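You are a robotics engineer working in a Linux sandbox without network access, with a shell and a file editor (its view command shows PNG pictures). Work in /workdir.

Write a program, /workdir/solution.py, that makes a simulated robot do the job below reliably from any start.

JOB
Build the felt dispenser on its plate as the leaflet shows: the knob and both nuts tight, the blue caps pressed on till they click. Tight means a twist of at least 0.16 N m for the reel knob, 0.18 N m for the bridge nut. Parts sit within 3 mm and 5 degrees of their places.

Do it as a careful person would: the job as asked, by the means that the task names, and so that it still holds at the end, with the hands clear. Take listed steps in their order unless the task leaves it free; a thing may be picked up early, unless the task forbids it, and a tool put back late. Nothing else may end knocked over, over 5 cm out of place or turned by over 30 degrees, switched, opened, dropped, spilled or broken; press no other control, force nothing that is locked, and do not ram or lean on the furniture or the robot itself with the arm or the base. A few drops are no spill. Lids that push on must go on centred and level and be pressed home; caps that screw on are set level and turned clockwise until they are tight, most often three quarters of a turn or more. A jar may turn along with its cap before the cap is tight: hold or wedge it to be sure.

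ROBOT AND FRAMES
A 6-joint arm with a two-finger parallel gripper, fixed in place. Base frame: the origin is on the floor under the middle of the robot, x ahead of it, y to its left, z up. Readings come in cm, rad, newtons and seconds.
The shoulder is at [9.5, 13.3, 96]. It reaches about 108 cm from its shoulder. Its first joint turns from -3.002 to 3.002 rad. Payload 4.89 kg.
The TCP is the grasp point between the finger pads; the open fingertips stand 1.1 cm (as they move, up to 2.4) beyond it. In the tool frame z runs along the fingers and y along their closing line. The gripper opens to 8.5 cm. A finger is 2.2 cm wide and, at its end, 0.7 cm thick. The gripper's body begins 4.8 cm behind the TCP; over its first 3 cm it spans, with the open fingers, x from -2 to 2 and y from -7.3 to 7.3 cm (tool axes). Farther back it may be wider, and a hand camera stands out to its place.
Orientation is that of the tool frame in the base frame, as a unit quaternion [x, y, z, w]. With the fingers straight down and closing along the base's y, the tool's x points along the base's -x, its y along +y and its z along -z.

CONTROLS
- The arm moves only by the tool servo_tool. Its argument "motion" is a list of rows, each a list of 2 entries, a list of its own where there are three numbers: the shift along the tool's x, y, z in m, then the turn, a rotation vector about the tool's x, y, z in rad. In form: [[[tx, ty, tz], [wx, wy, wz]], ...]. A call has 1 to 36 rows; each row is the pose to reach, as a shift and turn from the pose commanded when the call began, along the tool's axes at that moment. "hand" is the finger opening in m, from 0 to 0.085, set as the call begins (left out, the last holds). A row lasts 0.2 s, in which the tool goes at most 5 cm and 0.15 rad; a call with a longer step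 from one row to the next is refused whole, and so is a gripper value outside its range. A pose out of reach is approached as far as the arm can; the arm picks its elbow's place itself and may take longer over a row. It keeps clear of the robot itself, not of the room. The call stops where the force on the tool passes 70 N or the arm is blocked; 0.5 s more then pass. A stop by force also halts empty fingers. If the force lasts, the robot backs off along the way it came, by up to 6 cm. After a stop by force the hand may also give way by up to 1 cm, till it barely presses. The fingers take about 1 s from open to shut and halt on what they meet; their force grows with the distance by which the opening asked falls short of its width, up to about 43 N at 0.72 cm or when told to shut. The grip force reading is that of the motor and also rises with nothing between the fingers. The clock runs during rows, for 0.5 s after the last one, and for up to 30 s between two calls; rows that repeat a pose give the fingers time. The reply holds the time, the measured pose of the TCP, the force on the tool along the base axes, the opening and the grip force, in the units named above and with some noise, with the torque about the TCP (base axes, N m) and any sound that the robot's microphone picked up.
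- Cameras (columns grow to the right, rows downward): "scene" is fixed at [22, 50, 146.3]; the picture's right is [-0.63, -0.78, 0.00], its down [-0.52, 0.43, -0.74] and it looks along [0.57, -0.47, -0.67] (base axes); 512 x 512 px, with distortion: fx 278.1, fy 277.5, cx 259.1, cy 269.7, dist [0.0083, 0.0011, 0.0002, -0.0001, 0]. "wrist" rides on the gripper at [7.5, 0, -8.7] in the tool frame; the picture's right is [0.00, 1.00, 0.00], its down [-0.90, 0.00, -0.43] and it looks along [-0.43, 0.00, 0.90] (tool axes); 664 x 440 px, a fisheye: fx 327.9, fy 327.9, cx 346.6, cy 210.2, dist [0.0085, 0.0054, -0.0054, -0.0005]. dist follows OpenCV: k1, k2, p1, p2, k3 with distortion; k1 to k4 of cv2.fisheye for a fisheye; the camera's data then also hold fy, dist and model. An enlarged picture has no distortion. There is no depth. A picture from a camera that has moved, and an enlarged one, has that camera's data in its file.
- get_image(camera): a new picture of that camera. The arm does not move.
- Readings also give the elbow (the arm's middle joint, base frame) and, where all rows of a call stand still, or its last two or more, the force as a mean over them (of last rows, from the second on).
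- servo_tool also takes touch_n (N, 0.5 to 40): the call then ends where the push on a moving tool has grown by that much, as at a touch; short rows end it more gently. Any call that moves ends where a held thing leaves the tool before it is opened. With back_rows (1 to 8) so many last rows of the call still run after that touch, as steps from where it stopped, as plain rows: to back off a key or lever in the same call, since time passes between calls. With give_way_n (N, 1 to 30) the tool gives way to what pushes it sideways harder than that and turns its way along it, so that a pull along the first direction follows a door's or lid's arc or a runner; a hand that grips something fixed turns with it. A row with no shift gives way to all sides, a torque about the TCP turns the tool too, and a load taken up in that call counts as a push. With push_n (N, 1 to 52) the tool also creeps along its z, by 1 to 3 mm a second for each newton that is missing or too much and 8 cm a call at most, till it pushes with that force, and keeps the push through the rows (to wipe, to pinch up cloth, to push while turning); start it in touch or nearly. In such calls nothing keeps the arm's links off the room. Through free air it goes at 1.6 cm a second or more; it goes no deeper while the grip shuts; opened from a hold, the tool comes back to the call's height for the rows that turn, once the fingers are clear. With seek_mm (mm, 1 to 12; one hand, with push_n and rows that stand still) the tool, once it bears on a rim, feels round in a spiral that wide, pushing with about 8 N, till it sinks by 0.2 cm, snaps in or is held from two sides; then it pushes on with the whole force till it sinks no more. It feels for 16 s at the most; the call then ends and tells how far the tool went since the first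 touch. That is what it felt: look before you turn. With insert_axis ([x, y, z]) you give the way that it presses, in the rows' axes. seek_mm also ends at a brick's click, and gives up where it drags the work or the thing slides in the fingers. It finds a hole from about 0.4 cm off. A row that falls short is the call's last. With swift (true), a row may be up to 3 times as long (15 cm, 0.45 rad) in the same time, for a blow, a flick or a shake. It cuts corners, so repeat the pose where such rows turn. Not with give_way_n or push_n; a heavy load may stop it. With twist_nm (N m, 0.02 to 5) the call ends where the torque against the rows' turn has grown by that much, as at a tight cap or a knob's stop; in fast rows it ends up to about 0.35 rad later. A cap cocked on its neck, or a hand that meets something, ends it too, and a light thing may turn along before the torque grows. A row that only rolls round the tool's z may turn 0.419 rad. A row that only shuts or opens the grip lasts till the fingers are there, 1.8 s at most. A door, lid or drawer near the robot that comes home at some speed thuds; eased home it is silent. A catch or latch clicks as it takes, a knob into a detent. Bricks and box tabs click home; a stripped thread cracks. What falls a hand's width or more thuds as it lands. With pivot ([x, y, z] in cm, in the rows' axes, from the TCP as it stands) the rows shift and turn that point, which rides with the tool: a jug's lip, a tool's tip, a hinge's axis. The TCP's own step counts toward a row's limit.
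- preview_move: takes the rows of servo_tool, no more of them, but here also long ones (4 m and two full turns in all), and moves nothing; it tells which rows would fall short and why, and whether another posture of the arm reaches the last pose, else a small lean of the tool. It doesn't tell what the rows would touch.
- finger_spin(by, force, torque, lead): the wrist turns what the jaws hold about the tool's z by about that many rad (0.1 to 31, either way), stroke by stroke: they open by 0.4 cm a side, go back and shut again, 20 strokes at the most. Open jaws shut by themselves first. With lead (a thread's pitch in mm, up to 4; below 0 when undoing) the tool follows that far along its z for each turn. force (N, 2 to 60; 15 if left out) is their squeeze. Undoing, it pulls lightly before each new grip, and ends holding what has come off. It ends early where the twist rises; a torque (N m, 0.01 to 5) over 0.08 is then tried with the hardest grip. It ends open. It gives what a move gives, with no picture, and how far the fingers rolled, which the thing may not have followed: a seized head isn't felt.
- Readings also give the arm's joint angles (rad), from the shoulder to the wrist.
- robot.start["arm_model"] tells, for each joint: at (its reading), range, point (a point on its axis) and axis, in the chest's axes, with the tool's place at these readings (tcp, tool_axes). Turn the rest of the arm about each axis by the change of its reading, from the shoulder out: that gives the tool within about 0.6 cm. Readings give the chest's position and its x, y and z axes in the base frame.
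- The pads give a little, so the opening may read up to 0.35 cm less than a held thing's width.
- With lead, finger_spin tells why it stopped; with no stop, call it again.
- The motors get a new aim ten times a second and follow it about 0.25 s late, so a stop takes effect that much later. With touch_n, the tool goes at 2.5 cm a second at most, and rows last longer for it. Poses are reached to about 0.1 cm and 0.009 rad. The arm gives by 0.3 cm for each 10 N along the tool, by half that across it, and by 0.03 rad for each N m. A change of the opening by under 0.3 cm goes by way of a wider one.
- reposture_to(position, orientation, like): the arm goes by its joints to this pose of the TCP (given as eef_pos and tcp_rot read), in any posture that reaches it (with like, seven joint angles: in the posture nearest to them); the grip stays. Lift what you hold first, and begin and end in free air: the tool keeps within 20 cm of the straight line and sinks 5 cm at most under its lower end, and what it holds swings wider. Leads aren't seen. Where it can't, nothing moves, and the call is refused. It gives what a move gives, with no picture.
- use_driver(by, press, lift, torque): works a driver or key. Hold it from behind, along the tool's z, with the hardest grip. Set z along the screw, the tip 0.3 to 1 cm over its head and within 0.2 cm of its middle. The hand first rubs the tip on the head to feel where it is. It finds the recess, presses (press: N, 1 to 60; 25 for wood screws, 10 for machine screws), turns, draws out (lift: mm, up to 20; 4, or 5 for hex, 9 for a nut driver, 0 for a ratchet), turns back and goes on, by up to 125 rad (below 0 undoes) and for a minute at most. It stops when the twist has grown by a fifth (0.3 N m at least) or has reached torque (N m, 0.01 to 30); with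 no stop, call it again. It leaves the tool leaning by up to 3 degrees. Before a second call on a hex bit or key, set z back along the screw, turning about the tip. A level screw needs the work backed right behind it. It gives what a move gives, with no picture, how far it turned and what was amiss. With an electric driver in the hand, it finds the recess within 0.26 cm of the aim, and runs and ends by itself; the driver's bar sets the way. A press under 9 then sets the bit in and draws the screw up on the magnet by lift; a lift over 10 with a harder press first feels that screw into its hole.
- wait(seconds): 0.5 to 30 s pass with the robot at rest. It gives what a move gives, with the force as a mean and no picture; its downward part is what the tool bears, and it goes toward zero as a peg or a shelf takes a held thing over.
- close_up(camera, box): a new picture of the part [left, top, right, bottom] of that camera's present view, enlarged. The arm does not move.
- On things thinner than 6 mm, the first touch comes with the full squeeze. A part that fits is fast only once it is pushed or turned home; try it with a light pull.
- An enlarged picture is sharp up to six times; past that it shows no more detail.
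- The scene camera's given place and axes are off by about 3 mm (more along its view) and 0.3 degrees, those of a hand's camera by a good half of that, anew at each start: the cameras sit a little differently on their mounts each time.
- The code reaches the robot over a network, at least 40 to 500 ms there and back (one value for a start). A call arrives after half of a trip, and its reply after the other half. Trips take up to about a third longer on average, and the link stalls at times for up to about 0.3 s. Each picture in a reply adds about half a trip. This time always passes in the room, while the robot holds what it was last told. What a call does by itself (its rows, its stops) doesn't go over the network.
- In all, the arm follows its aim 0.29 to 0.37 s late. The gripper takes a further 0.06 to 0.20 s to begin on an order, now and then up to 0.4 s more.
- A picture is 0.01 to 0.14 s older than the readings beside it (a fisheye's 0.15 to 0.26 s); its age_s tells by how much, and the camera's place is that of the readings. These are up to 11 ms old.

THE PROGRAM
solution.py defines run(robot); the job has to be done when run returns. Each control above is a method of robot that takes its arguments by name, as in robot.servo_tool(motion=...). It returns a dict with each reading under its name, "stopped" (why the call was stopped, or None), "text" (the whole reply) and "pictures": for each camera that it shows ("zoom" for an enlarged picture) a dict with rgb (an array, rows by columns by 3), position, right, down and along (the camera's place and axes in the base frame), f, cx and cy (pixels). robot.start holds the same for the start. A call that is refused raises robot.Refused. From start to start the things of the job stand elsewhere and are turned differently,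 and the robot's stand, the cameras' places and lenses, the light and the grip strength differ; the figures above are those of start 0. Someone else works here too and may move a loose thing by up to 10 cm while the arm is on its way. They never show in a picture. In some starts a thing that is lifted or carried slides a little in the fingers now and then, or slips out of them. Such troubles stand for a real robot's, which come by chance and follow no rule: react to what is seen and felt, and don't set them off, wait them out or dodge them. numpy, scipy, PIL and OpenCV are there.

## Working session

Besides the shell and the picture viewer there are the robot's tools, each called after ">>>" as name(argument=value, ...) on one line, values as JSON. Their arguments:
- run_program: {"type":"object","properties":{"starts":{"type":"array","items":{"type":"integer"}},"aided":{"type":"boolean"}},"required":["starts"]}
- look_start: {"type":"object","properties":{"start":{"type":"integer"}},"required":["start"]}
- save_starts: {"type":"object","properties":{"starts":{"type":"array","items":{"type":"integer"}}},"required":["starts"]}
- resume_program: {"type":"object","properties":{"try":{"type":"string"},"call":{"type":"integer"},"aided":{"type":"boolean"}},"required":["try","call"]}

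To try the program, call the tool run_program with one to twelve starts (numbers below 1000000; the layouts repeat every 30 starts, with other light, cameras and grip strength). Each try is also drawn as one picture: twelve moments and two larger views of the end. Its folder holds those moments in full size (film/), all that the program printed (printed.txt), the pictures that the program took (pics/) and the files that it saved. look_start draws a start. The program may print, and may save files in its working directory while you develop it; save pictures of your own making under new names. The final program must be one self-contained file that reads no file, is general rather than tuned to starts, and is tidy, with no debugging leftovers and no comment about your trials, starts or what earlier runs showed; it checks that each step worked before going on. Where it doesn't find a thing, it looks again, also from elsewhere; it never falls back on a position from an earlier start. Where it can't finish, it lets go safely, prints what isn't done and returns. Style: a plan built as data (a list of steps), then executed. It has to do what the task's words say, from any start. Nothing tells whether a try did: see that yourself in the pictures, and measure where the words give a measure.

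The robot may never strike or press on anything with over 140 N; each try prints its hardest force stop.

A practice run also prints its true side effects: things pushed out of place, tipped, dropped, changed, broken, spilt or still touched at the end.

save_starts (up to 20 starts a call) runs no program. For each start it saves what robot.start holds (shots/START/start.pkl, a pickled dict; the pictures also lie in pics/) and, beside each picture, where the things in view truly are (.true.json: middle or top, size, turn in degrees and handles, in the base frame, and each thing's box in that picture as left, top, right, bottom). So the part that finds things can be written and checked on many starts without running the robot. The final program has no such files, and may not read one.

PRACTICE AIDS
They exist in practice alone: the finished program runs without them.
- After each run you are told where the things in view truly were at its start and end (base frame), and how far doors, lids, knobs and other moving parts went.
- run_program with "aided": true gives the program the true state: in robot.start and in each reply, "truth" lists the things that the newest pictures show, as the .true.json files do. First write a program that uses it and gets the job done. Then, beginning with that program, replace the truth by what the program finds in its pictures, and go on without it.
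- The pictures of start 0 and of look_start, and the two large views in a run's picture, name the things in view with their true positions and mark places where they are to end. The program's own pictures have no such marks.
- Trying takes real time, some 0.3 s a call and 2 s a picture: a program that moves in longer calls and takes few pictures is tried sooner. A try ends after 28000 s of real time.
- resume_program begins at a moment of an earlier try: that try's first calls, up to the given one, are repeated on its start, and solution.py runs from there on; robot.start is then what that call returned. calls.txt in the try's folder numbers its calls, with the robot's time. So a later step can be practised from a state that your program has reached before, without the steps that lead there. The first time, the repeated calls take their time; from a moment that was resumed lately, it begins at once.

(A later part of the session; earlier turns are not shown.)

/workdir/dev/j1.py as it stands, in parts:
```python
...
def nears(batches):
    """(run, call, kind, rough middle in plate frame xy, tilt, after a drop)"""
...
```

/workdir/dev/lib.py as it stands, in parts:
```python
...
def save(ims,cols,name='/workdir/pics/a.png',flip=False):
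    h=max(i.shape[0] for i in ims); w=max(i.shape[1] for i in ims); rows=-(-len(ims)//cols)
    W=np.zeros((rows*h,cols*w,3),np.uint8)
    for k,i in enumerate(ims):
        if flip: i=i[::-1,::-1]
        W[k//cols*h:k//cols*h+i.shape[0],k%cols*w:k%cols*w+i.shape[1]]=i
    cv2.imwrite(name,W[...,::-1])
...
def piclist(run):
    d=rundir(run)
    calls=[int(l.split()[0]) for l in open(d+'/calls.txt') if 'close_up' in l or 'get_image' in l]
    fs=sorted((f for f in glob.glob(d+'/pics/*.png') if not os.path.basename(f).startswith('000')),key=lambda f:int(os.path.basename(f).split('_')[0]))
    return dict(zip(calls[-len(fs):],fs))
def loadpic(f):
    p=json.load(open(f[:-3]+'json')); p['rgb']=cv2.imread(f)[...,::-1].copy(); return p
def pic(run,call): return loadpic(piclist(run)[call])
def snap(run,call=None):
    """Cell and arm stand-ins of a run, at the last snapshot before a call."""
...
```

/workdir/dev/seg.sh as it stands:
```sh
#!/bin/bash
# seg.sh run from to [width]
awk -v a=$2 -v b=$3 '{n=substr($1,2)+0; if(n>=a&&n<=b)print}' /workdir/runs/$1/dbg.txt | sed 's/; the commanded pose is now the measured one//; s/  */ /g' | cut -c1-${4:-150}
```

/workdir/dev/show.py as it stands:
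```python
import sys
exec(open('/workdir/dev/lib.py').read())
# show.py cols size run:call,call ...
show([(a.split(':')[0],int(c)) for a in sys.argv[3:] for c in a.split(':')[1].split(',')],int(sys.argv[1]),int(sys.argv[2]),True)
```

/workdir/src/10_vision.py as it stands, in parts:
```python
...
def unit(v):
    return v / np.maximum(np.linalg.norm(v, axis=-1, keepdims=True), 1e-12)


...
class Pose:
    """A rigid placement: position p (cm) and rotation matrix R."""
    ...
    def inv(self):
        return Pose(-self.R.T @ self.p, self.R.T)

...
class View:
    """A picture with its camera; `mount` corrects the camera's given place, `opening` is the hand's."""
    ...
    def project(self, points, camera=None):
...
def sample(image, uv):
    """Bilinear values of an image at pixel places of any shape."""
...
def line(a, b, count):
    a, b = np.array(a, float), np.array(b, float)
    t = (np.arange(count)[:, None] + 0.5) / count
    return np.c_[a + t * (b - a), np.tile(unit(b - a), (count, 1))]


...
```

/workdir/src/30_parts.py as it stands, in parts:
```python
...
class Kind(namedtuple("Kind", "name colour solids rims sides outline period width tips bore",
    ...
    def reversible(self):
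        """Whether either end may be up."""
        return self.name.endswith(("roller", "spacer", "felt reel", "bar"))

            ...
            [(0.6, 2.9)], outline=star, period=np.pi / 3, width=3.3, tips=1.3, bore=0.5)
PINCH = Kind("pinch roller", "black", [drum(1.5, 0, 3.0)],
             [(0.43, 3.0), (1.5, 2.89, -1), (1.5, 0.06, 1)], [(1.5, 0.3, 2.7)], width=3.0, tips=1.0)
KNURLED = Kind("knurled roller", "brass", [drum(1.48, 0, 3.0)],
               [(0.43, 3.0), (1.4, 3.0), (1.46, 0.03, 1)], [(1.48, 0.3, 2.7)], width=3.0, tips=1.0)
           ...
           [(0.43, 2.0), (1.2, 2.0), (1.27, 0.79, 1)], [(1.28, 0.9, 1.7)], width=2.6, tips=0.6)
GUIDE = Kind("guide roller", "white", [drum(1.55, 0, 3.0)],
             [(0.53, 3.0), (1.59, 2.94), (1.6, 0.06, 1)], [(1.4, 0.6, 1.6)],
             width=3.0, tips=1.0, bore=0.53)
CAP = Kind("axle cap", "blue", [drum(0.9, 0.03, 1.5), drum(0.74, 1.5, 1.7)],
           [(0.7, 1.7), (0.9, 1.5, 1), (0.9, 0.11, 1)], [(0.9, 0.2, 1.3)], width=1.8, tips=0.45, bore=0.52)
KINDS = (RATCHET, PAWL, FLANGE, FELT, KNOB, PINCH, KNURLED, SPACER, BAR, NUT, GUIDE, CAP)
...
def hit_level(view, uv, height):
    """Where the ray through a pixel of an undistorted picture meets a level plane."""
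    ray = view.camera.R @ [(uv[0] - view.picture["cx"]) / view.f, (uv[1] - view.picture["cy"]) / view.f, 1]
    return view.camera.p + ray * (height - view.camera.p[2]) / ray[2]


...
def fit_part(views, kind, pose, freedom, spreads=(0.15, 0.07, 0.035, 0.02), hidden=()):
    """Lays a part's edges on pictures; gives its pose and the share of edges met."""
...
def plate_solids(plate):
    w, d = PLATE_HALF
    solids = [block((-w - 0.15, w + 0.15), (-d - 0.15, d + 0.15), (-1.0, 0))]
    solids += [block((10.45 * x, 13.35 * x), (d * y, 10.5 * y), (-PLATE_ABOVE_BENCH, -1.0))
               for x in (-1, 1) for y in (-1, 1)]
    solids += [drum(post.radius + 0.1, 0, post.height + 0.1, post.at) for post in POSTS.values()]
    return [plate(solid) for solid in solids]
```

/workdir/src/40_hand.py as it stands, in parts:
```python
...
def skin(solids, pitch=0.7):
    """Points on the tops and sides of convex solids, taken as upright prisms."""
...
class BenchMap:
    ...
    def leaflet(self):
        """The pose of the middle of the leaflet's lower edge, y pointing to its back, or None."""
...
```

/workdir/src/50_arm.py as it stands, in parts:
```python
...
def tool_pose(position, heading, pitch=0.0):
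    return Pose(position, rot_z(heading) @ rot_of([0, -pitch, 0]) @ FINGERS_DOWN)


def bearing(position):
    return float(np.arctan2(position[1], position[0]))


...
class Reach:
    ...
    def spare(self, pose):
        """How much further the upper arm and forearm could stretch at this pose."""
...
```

View /workdir/pics/a.png

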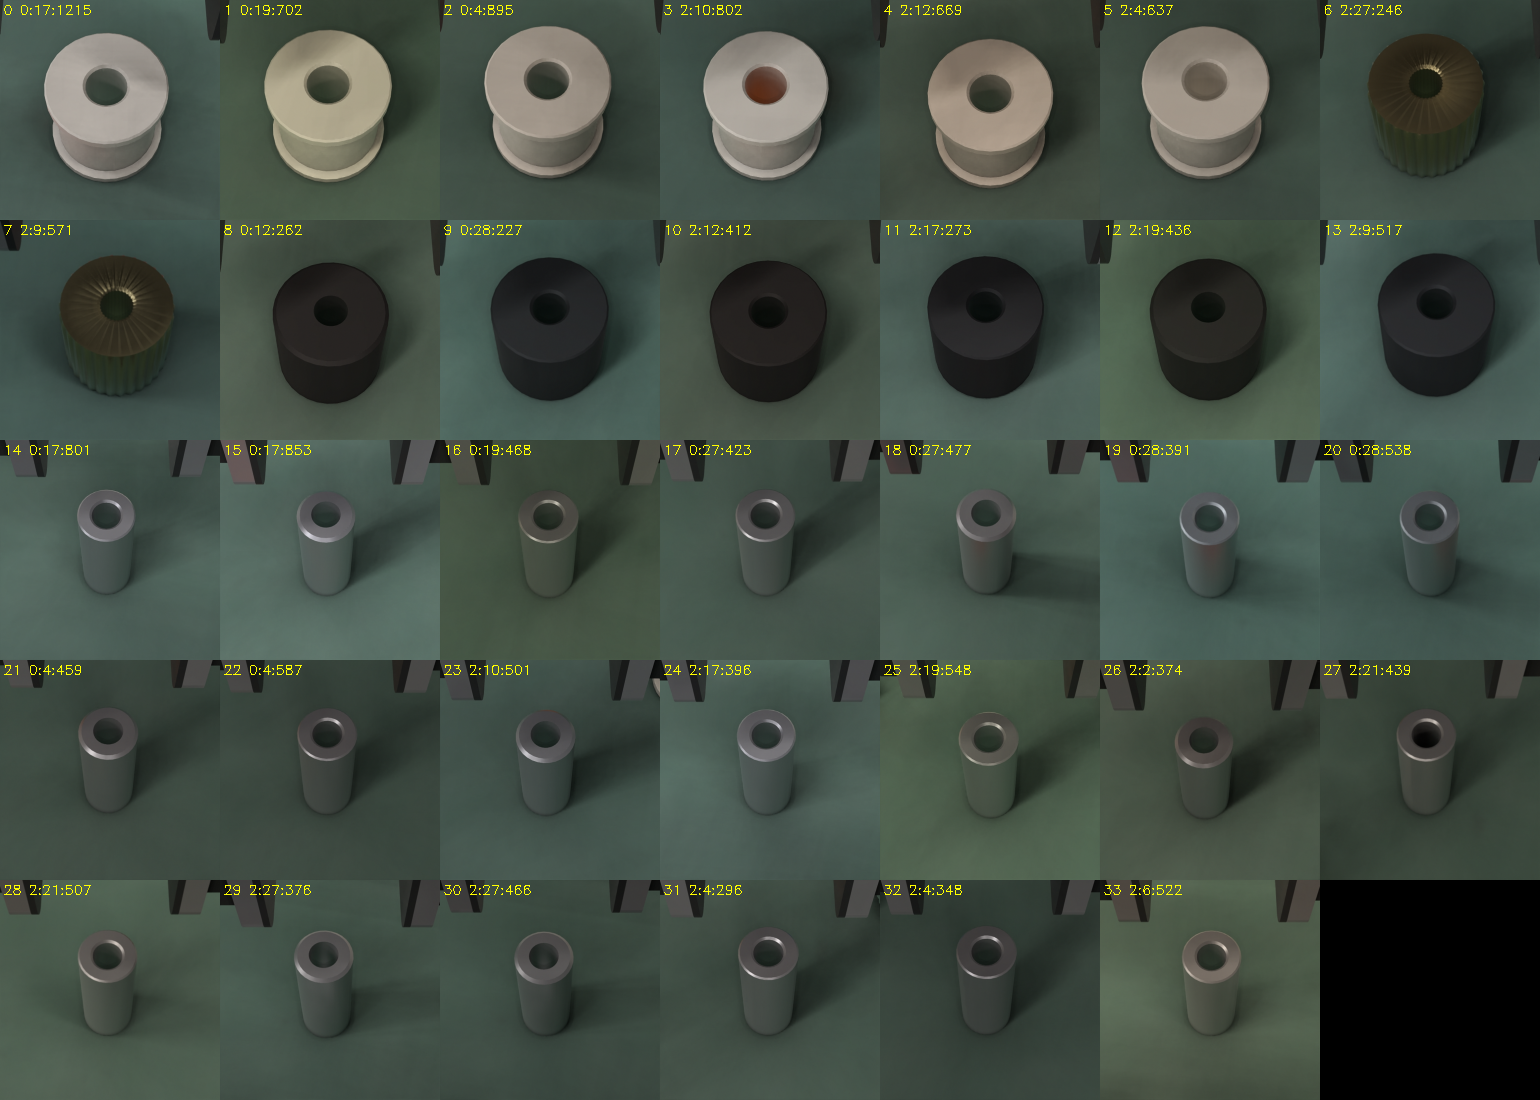

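```bash
cd /workdir && ls runs/022_start4/pics | head -5; cat > dev/j2.py <<'EOF'
__name__='x'
exec(open('/workdir/dev/j1.py').read())
SN={}
def sample_of(n):
    run,call,name,xy,tilt,turned=n
    if run not in SN: SN[run]=snap(run,40)
    b=SN[run]; cell=b.cell; kind=[k for k in KINDS if k.name==name][0]
    v=View(pic(run,call),b.arm.mount,kind.width+1.2)
    p=cell.plate([*xy,-3.0])
    pose,share=fit_part([v],kind,Pose(p),[.3,.3,0,0,0,0])
    return v,kind,pose,share
def unroll(v,kind,pose,rs=np.arange(0.2,1.8,0.01)):
    t=np.linspace(0,2*np.pi,72,endpoint=False)+bearing(v.camera.p-pose.p)
    P=np.stack([rs[None]*np.cos(t)[:,None],rs[None]*np.sin(t)[:,None],np.full((72,len(rs)),kind.height)],-1)
    return sample(v.rgb,v.project(pose.p+P))
if True:
    N=[n for n in nears(['020','022']) if n[5] and n[4]==0 and n[2].split()[-1] in('roller','spacer','reel')]
    N.sort(key=lambda n:n[2])
    M=[n for n in nears(['021']) if not n[5] and n[4]==0]
    pick=[N[i] for i in (0,1,2,3,4,5,6,7,8,9,10,11,14,15,16,18,29,30)]
    for name in ('guide roller','knurled roller','pinch roller','spacer'): pick+=[m for m in M if m[2]==name][:1]
    pick+=[m for m in M if m[2]=='axle cap'][:1]+[('022_start9',986,'axle cap',[21.3,-4.1],0,True)]
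    ims=[]
    for i,n in enumerate(pick):
        v,kind,pose,share=sample_of(n); u=unroll(v,kind,pose).astype(float); u=(255*np.clip(u/np.percentile(u[:,:110],98),0,1)).astype(np.uint8)
        im=cv2.resize(u,(320,144),interpolation=cv2.INTER_CUBIC)
        for r in np.arange(.3,1.8,.1): cv2.line(im,(int((r-.2)*200),134 if abs(r*2-round(r*2))>.01 else 124),(int((r-.2)*200),143),(255,0,255))
        cv2.putText(im,f'{i} {share:.2f}',(230,14),0,.45,(255,255,0)); ims.append(im)
    save(ims,4)
EOF
python3 dev/j2.py
```

```text
000_scene.json
000_scene.png
000_wrist.json
000_wrist.png
003_zoom.json
```

View /workdir/pics/a.png

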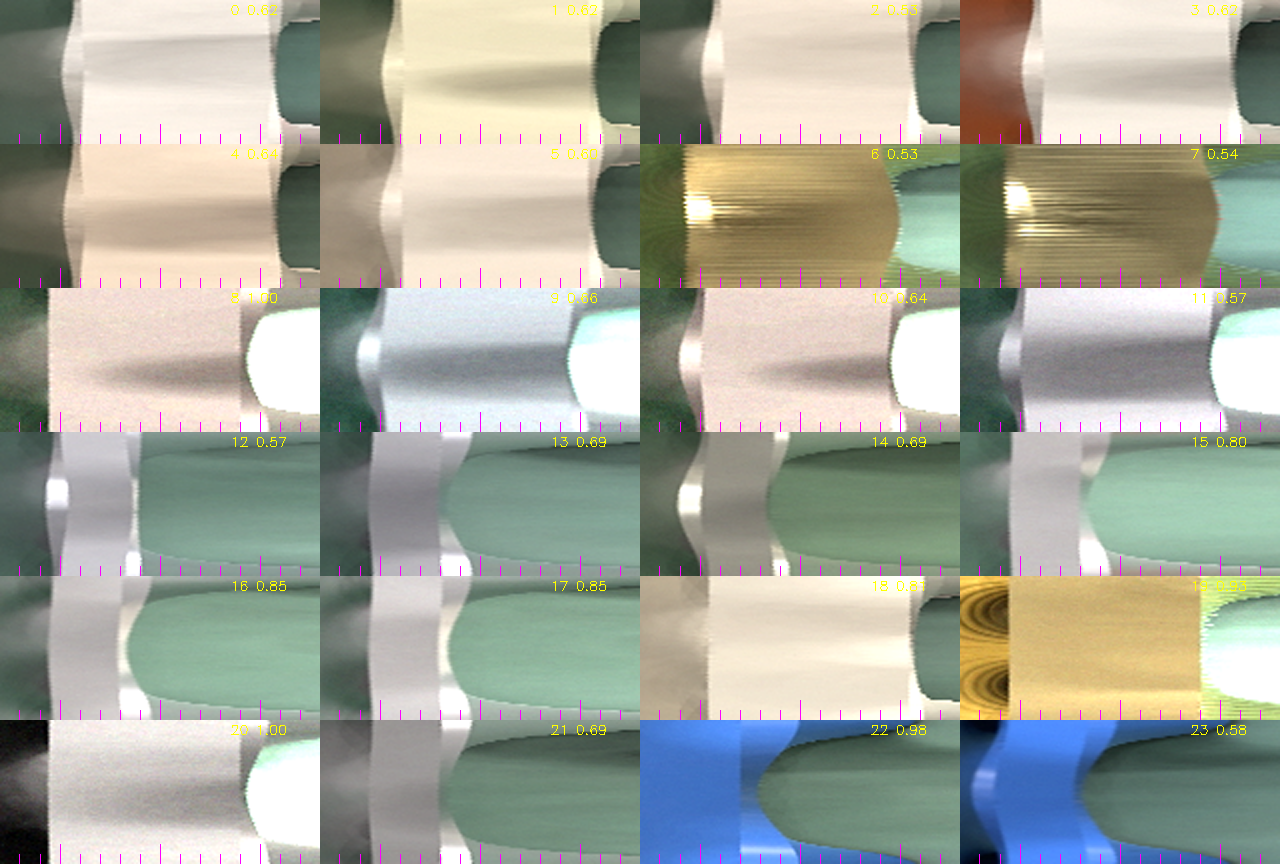

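```bash
cd /workdir && cat > dev/j3.py <<'EOF'
s=open('/workdir/dev/j2.py').read(); exec(s[:s.index('if True:')])
N=[n for n in nears(['020','022']) if n[5] and n[4]==0 and n[2].split()[-1] in('roller','spacer','reel')]
N.sort(key=lambda n:n[2])
N+=[('022_start9',c,'axle cap',xy,0,True) for c,xy in ((986,[21.3,-4.1]),(999,[21.4,-3.9]),(1012,[21.3,-4.2]))]
M=[n for n in nears(['019','021']) if not n[5] and n[4]==0 and n[2].split()[-1] in('roller','spacer','reel','cap')]
FOOT={'guide roller':(.61,1.56),'knurled roller':(None,1.47),'pinch roller':(.51,1.46),'spacer':(.51,.86),'axle cap':(.41,.8),'felt reel':(1.34,2.86)}
TOP={'guide roller':(.53,1.55),'knurled roller':(.43,1.4),'pinch roller':(.43,1.4),'spacer':(.43,.8),'axle cap':(None,.7),'felt reel':(1.26,2.83)}
def test(n):
    v,kind,pose,share=sample_of(n); out=[]
    for T in (TOP,FOOT):
        k=kind._replace(rims=[(r,kind.height) for r in T[kind.name] if r],sides=[])
        out.append(fit_part([v],k,pose,[.1,.1,.03,0,0,0],(.05,.025,.012))[1])
    return share,*out
for i,n in enumerate(N): print(i,n[2],np.round(test(n),2),end=' | ' if i%3<2 else '\n')
print()
R={}
for n in M: R.setdefault(n[2],[]).append(test(n))
for k,r in R.items():
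    r=np.array(r); d=r[:,2]-r[:,1]; print(k,len(r),'top',np.percentile(r[:,1],[0,10,50]).round(2),'foot',np.percentile(r[:,2],[50,90,100]).round(2),'diff',np.sort(d)[-4:].round(2))
EOF
python3 dev/j3.py
```

```text
0 guide roller [0.62 0.66 0.73] | 1 guide roller [0.62 0.66 0.63] | 2 guide roller [0.53 0.67 0.73]
3 guide roller [0.62 0.66 0.67] | 4 guide roller [0.64 0.61 0.64] | 5 guide roller [0.6  0.71 0.66]
6 knurled roller [0.53 0.51 1.  ] | 7 knurled roller [0.54 0.46 0.99] | 8 pinch roller [1.   0.93 0.39]
9 pinch roller [0.66 0.61 0.83] | 10 pinch roller [0.64 0.62 0.85] | 11 pinch roller [0.57 0.56 0.81]
12 pinch roller [0.99 0.8  0.35] | 13 pinch roller [0.68 0.58 0.79] | 14 spacer [0.57 0.64 0.78]
15 spacer [0.69 0.77 0.45] | 16 spacer [0.69 0.65 0.66] | 17 spacer [0.7  0.59 0.74]
18 spacer [0.8 0.8 0.4] | 19 spacer [0.69 0.62 0.61] | 20 spacer [0.71 0.61 0.59]
21 spacer [0.73 0.84 0.46] | 22 spacer [0.54 0.63 0.66] | 23 spacer [0.8  0.71 0.43]
24 spacer [0.7  0.61 0.75] | 25 spacer [0.64 0.62 0.66] | 26 spacer [0.69 0.8  0.42]
27 spacer [0.68 0.65 0.51] | 28 spacer [0.49 0.62 0.62] | 29 spacer [0.85 0.84 0.45]
30 spacer [0.85 0.81 0.44] | 31 spacer [0.67 0.65 0.65] | 32 spacer [0.67 0.66 0.57]
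33 spacer [0.57 0.64 0.77] | 34 axle cap [0.58 0.24 0.68] | 35 axle cap [0.59 0.26 0.62]
36 axle cap [0.58 0.25 0.64] | 
felt reel 26 top [0.13 0.18 0.42] foot [0.37 0.49 0.55] diff [0.01 0.01 0.03 0.06]
pinch roller 24 top [0.05 0.1  0.81] foot [0.36 0.43 0.49] diff [0.01 0.01 0.02 0.03]
knurled roller 24 top [0.05 0.12 0.96] foot [0.43 0.49 0.58] diff [0.06 0.07 0.07 0.07]
spacer 48 top [0.   0.06 0.34] foot [0.23 0.4  0.44] diff [0.03 0.03 0.04 0.06]
guide roller 46 top [0.04 0.1  0.74] foot [0.24 0.36 0.37] diff [0.   0.   0.01 0.02]
axle cap 47 top [0.01 0.05 0.25] foot [0.12 0.15 0.21] diff [0.02 0.03 0.05 0.08]
```

```bash
cd /workdir; sed -n '114,120p' runs/022_start10/calls.txt | cut -c1-200; ls runs/022_start10/film | head -20; python3 - <<'EOF'
exec(open('/workdir/dev/lib.py').read())
b=snap('022_start10',116); c=b.cell
print(c.plate([49.2,2.4,-1.6]).round(1), c.plate.p.round(1), round(c.heading,2), c.plate.inv()(c.leaflet[[0,29,630,659]]).round(1))
r=b.arm.reach; print(r.__dict__)
P=piclist('022_start10'); print([k for k in P if 105<k<125])
a=cv2.imread('/workdir/runs/022_start10/pics/000_scene.png')[...,::-1]
ims=[cv2.resize(a,(600,600))]+[cv2.resize(loadpic(P[k])['rgb'],(600,600)) for k in P if 118<k<120]
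save(ims,2)
EOF
```

```text
114 257.5 s servo_tool
115 259.1 s servo_tool
116 260.7 s servo_tool
117 265.7 s servo_tool
118 269.1 s servo_tool
119 273.9 s servo_tool
120 275.3 s servo_tool
00_0s.png
01_115s.png
02_220s.png
03_460s.png
04_683s.png
05_833s.png
06_1209s.png
07_1384s.png
08_1551s.png
09_1783s.png
10_1960s.png
11_2253s.png
[78.3 22.8 75.3] [41.8 55.9 76.9] 0.8 [[-19.8  20.2  -2.6]
 [ 22.5  25.4  -2.6]
 [-21.6  35.   23.3]
 [ 20.7  40.2  23.3]]
{'base': array([ 6.01,  0.  , 95.99]), 'length': np.float64(81.69500455983551), 'aside': np.float64(13.400934), 'hand': np.float64(24.201158000000003), 'link': np.float64(9.999612125444868)}
[109, 111, 113, 124]
```

View /workdir/pics/a.png

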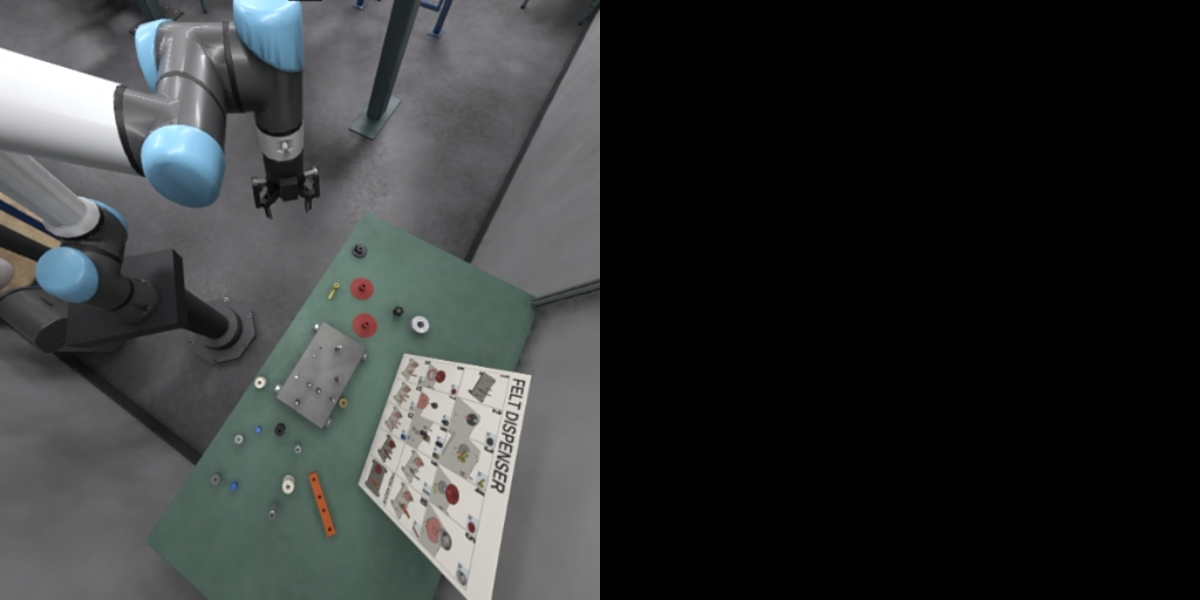

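```bash
cd /workdir && cat > dev/k6.py <<'EOF'
exec(open('/workdir/dev/lib.py').read())
b=snap('022_start10',116); c=b.cell; r=b.arm.reach
v=View(loadpic('/workdir/runs/022_start10/pics/000_scene.png'))
for p in ((50,360),(195,458),(470,255),(595,30)):
    q=hit_level(v,np.array(p)*512/600,0); print(p,q.round(0),c.plate.inv()(q).round(0))
spot=c.plate([49.2,2.4,-1.6])
for turn in (0,1.2,-1.2):
    pose=tool_pose(spot,bearing(spot)+turn,-.96); along=pose.R[:,2]
    cross=pose.p-r.hand*along-r.base
    t=bearing(cross)-np.arcsin(r.aside/np.hypot(*cross[:2])); side=np.array([-np.sin(t),np.cos(t),0])
    wrist=cross-r.aside*side-r.link*unit(np.cross(along,side))
    print(turn,round(r.spare(pose),1),(cross+r.base).round(0),(wrist+r.base).round(0),c.plate.inv()(wrist+r.base).round(0))
print(c.plate.inv()(np.c_[c.bench.outline[:,0],np.zeros(len(c.bench.outline))])[:,:2].round(0).T)
ims=[cv2.resize(cv2.imread(f'/workdir/runs/022_start10/film/{f}')[...,::-1],(600,450)) for f in ('02_220s.png','03_460s.png')]
save(ims,2)
EOF
python3 dev/k6.py
```

```text
(50, 360) [  -4. -120.    0.] [  91. -157.  -77.]
(195, 458) [ 77. -27.   0.] [ 83. -34. -77.]
(470, 255) [-18. 197.  -0.] [-142.   58.  -77.]
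(595, 30) [-257.  456.    0.] [-494.   72.  -77.]
0 -8.4 [97. 28. 89.] [94. 14. 97.] [66.  7. 20.]
1.2 4.7 [80. 43. 89.] [77. 27. 95.] [45.  4. 18.]
-1.2 4.2 [90.  7. 89.] [82. -6. 96.] [ 72. -15.  19.]
[[ 65.  63.  62.  58.  37.  28. -29. -32. -36. -52. -53. -54. -58. -61.
  -62. -63. -64. -65. -65. -65. -65. -65. -65. -65. -60. -60. -58. -31.
   -4.  54.  55.  57.  59.  59.  60.  60.  61.  61.  62.  64.  65.  65.]
 [ 39.  41.  41.  42.  47.  49.  49.  49.  48.  48.  48.  48.  46.  44.
   43.  41.  40.  39.  11.   9.   7.   4.   4.   3. -15. -16. -18. -18.
  -18. -18. -18. -18. -18. -18. -17. -17. -16. -14.  -9.  -0.   2.  28.]]
```

View /workdir/pics/a.png

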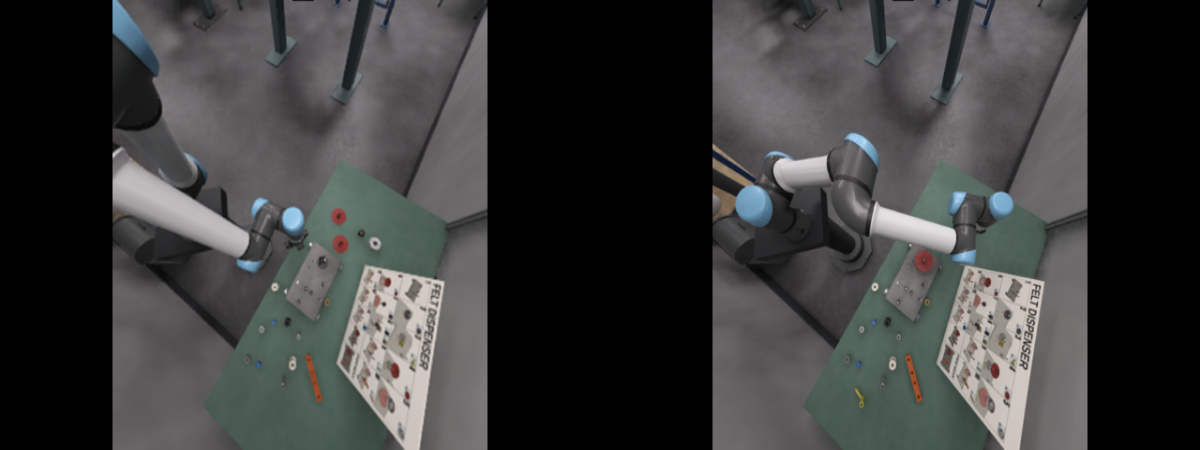

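```bash
cd /workdir && dev/seg.sh 022_start6 1125 1143 | grep -v check; echo; dev/seg.sh 022_start12 760 795 | grep -v check | tail -12; echo; dev/seg.sh 022_start19 893 1062 | grep -v "check\|closed" | tail -12; echo; dev/seg.sh 022_start12 123 200 | grep -v check | head -8;  dev/seg.sh 022_start19 263 330 | grep -v check | head -5; dev/seg.sh 022_start21 185 260 | grep -v check | head -5
```

```text
[1125 2403s] DROP axle cap [19.6 -2.7 -2. ] tilt 90
[1125 2403s] LOST at [12.5 -1.8 12.9] 0.01 
[1138 2425s] examined axle cap [19.5 -2.9 -2.1] 0.71 -> [19.7 -2.8 -2. ] tilt 1.50 0.68
[1142 2433s] examined axle cap [19.7 -2.8 -2. ] 2.0 -> [19.7 -2.8 -2. ] tilt 1.50 0.7
[1142 2433s] grip axle cap [19.7 -2.8] -9 None TILT 1.5
[1142 2433s] RESULT axle cap the axle cap could not be picked up
[1143 2433s] truth [-0.4 5.1 5.9] 0
[1143 2433s] truth [19.6 -2.7 -2. ] 90
[1143 2433s] cpu 244 wall 1992

[784 1717s] ~ {'touch_n': 10} | heard: snap
[784 1717s] down [ 0.02 0.02 -0.04] [ 1.4 -0.5 2.9] False
[784 1717s] done True
[787 1720s] RESULT OK
[787 1720s] --- step 13
[787 1720s] lost axle cap
[794 1732s] examined axle cap [-3. 0.7 0.8] 0.68 -> [-3.2 0.7 1. ] tilt 1.66 0.61
[794 1732s] grip axle cap [-3.2 0.7] -9 None TILT 1.7
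[794 1732s] RESULT axle cap the axle cap could not be picked up
[795 1732s] truth [-0.5 5.1 5.8] 0
[795 1732s] truth [-3.2 0.8 0.9] 90
[795 1732s] cpu 189 wall 1562

[1038 2294s] near [0.01 0.01] 0.82
[1042 2303s] aside [20.9 -7.2 -2.1] -0.01 tilt 1.57
[1044 2308s] laid [-0.06 -0.07 -0.04]
[1050 2319s] examined axle cap [20.9 -7.2 -2.1] 2.0 -> [21. -7.2 -2.1] tilt 1.63 0.6
[1050 2319s] grip axle cap [21. -7.2] 0.6 [ 1.8 -0.31 -0.97 0. 0. 1.2 1. ] TILT 1.6
[1052 2326s] near [ 0.04 -0.06] 0.5
[1057 2336s] aside [22.7 -1.1 -2.1] 0.6 tilt 0.06
[1059 2343s] laid [-0.06 -0.05 0.09]
[1061 2347s] RESULT axle cap the axle cap could not be picked up
[1062 2347s] truth [-0.5 5.1 5.8] 0
[1062 2347s] truth [22.7 -1.1 -2.2] 180
[1062 2347s] cpu 168 wall 1774

[123 228s] DROP reel knob [-23.2 24.7 -1.4] tilt 90
[123 228s] LOST at [-18.5 14.5 9.3] 0.0 
[135 255s] examined reel knob [-8.7 4.9 -1.4] 0.42 -> [-10.4 7.5 1.5] tilt 1.12 0.28
[139 265s] examined reel knob [-12.9 -1. -1.4] 0.35 -> [-12.8 0.6 3.7] tilt 1.51 0.48
[159 310s] examined reel knob [-12.9 5.7 1.6] 0.44 -> [-10.3 7.6 1.9] tilt 1.20 0.31
[163 319s] examined reel knob [13.1 -2.2 1.6] 0.44 -> [14.1 -1.9 2.4] tilt 1.49 0.4
[167 329s] examined reel knob [12.9 7.4 1.6] 0.42 -> [11.7 6.4 1.5] tilt 1.25 0.21
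[171 340s] examined reel knob [12.9 -6.7 1.6] 0.41 -> [11.7 -8.8 1.3] tilt 1.38 0.42
[263 557s] DROP reel knob [-39.9 2.3 -1.3] tilt 90
[263 557s] LOST at [-35.1 1.6 9.5] 0.0 
[275 586s] examined reel knob [-39.8 2.3 -1.4] 0.65 -> [-39.9 2.2 -1.3] tilt 1.61 0.59
[295 632s] examined reel knob [12.9 -2.2 1.6] 0.47 -> [13.4 -1.8 1.6] tilt 0.97 0.23
[299 644s] examined reel knob [-13. 7.4 1.6] 0.45 -> [-9. 6.5 1.5] tilt 1.23 0.23
[185 330s] DROP reel knob [-4.7 20.5 -1.4] tilt 90
[185 330s] LOST at [-9.1 1.6 16.4] 0.0 
[197 353s] examined reel knob [-4.8 20.5 -1.4] 0.69 -> [-4.8 20.5 -1.4] tilt 1.50 0.57
[201 363s] examined reel knob [ 4.4 -7.1 1.6] 0.39 -> [ 2.9 -8.1 4.6] tilt 1.78 0.26
[205 374s] examined reel knob [-3.7 -6.9 1.6] 0.36 -> [-1.9 -7.4 1.6] tilt 1.76 0.3
```

```bash
cd /workdir && python3 dev/show.py 4 380 022_start6:1137,1139 022_start12:131,133,135 022_start19:271,273 022_start21:193
```

```text
Traceback (most recent call last):
  File "/workdir/dev/show.py", line 4, in <module>
    show([(a.split(':')[0],int(c)) for a in sys.argv[3:] for c in a.split(':')[1].split(',')],int(sys.argv[1]),int(sys.argv[2]),True)
    ~~~~^^^^^^^^^^^^^^^^^^^^^^^^^^^^^^^^^^^^^^^^^^^^^^^^^^^^^^^^^^^^^^^^^^^^^^^^^^^^^^^^^^^^^^^^^^^^^^^^^^^^^^^^^^^^^^^^^^^^^^^^^^^^^
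  File "<string>", line 42, in show
  File "<string>", line 27, in pic
KeyError: 1137
```

View /workdir/pics/a.png

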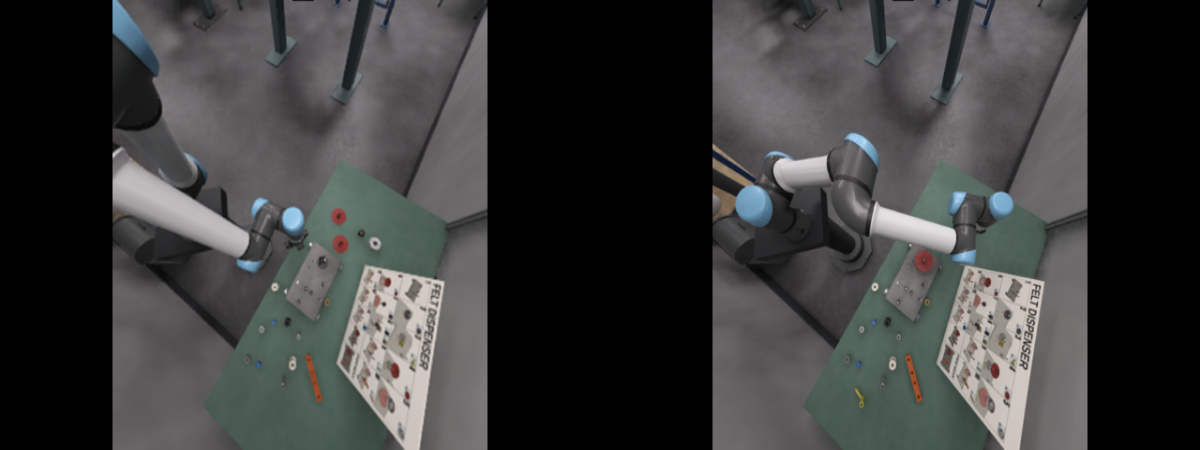

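```bash
cd /workdir && sed -i 's/^def pic(run,call): return loadpic(piclist(run)\[call\])/def pic(run,call):\n    P=piclist(run); return loadpic(P[max(k for k in P if k<=call)])/' dev/lib.py && python3 dev/show.py 3 450 022_start6:1134,1140 022_start12:131,792 022_start2:600 022_start19:273 && cat > dev/k7.py <<'EOF'
exec(open('/workdir/dev/lib.py').read())
b=snap('022_start6',1125); c=b.cell
print([(s.kind.name,c.plate.inv()(s.middle).round(1),round(s.score,2)) for s in c.loose])
print(len(c.fixed)-len(c.leaflet)-len(skin(plate_solids(c.plate))))
EOF
python3 dev/k7.py
```

```text
[('bridge nut', array([22.3, -2.8, -2. ]), 0.76), ('bridge nut', array([33.5, -3.5, -2. ]), 0.68), ('reel knob', array([-21.3,   6.7,  -1.6]), 0.82), ('axle cap', array([41.5, -0.4, -2.1]), 0.59)]
150
```

View /workdir/pics/a.png

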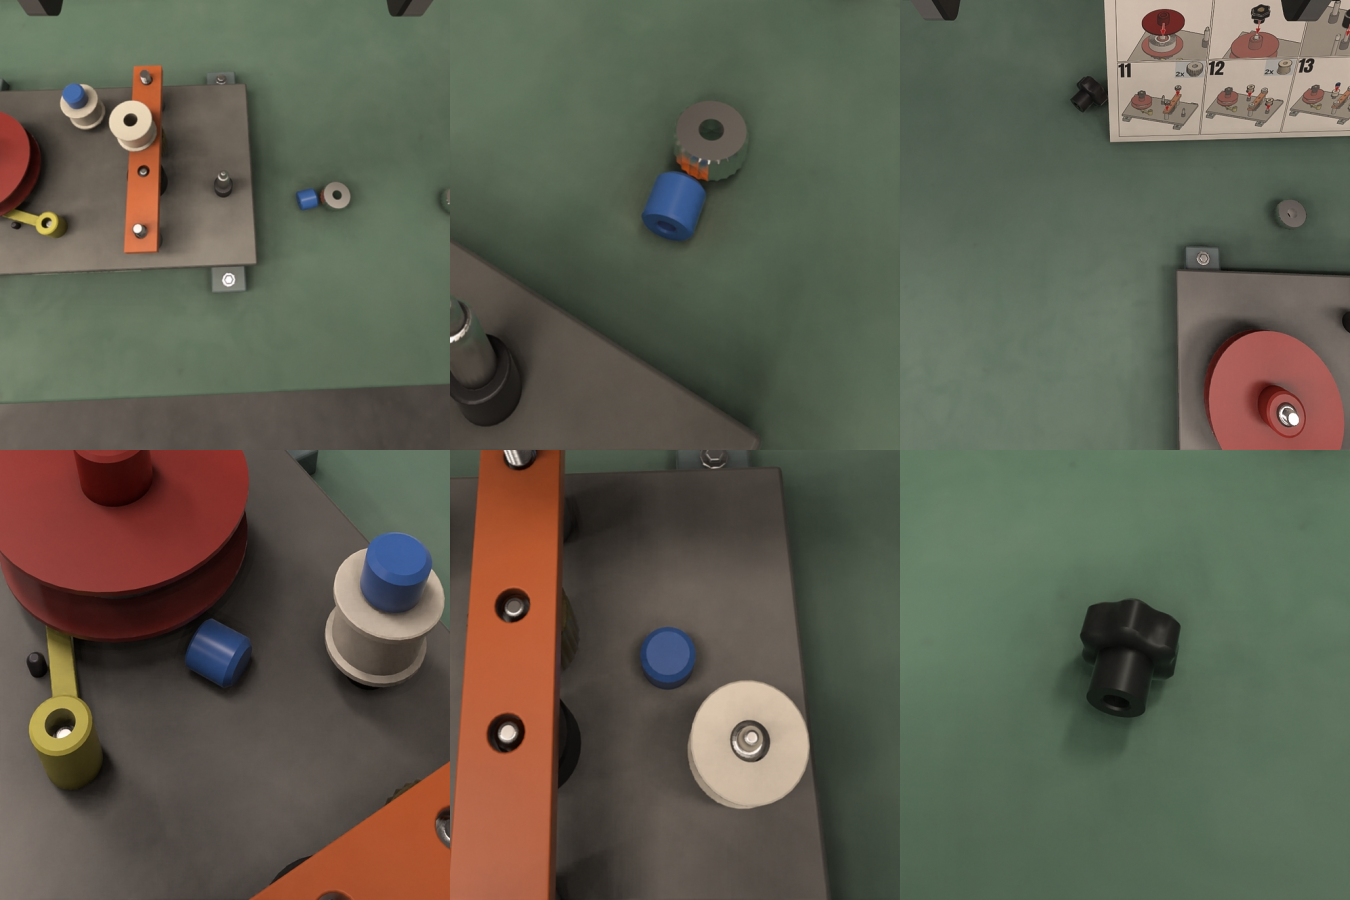

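```bash
cd /workdir && cat > dev/r4.py <<'EOF'
import sys,glob,re
for bt in sys.argv[1:]:
  for d in sorted(glob.glob(f'/workdir/runs/{bt}_*')):
    prev=''; cur=None; name=''; closed=0
    for l in open(d+'/dbg.txt'):
        m=re.match(r'\[(\d+) (\d+)s\] +(\S+)(.*)',l.rstrip())
        if not m: continue
        c,t,k,rest=m.groups()
        if k=='LOST' and prev!='DROP':
            if cur: print(cur,'-> again')
            cur=f"{d.split('/')[-1]} {c} {name} at {rest.split('at')[1].split(']')[0]}]"; got=False
        elif k=='grip':
            name=rest.split('[')[0].strip()
            if cur and not got: cur+=' -> ['+rest.split('[')[1].split(']')[0]+'] '+(rest[rest.index('TILT'):] if 'TILT' in rest else ''); got=True
        elif cur and k in('RESULT','---','Unfinished','DROP'): print(re.sub(' +',' ',cur),'=>',k,rest[-30:]); cur=None
        prev=k
EOF
python3 dev/r4.py 019 020 021 022
```

```text
020_start19 65 ratchet wheel at [-26.6 3.1 8.2] -> [-28.1 2.6] TILT 0.2 => RESULT  OK
020_start19 410 spacer at [41.5 1.2 7.5] -> [44. 7.] TILT 1.6 => RESULT  OK
020_start19 746 axle cap at [17.1 2.9 7.4] -> [19.3 3.5] TILT 3.1 => RESULT xle cap could not be picked up
020_start27 379 spacer at [12. 11. 8.] -> [14.1 21.2] TILT 1.5 => RESULT  OK
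020_start27 538 bridge nut at [27.2 13.9 4.4] -> [30.5 13.8] TILT 3.1 => RESULT dge nut could not be picked up
020_start28 394 spacer at  [-15.2   0.6  16.1] -> [-19.   -1.9] TILT 1.6 -> again
020_start28 429 spacer at  [-26.5  -2.4   8.8] -> [-22.5  -0.7] TILT 1.6 -> again
020_start28 508 spacer at [-27.1 0. 3.8] -> [-26.8 4. ] TILT 1.6 => RESULT  OK
021_start58 163 spacer at [ 7.8 8.1 16.7] -> [ 5.7 -14.4]  => ---  step 9
021_start88 228 bridge nut at [17.4 0.3 8.7] -> [28.7 -9.6] TILT 3.1 => ---  step 12
022_start10 471 spacer at [20.3 3.5 6.3] -> [28. 7.9] TILT 1.6 => RESULT  OK
022_start10 596 bridge nut at [20.3 8.5 6.9] -> [22.8 5.7] TILT 1.0 => RESULT  bridge nut OK (not installed)
022_start10 698 bridge nut at [28.6 -4.3 6.8] -> [25.1 -4.1] TILT 3.1 => RESULT  bridge nut OK (not installed)
022_start10 914 axle cap at [20.6 -1.7 4. ] -> [22.4 -2.6] TILT 3.1 => RESULT  OK
022_start19 392 pinch roller at [14.3 -0.5 8.5] -> [ 4.4 -13. ] TILT 1.6 => RESULT  OK
022_start27 423 spacer at [ 1.5 16.2 12. ] -> [ 8.7 12.2] TILT 1.6 => RESULT  OK
022_start6 101 ratchet wheel at [-7.8 -0.4 16. ] -> [-11.1 4.5]  => RESULT  OK
022_start6 411 pinch roller at [ 6.3 -1.6 13. ] -> [10.3 -0. ]  => RESULT  OK
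```

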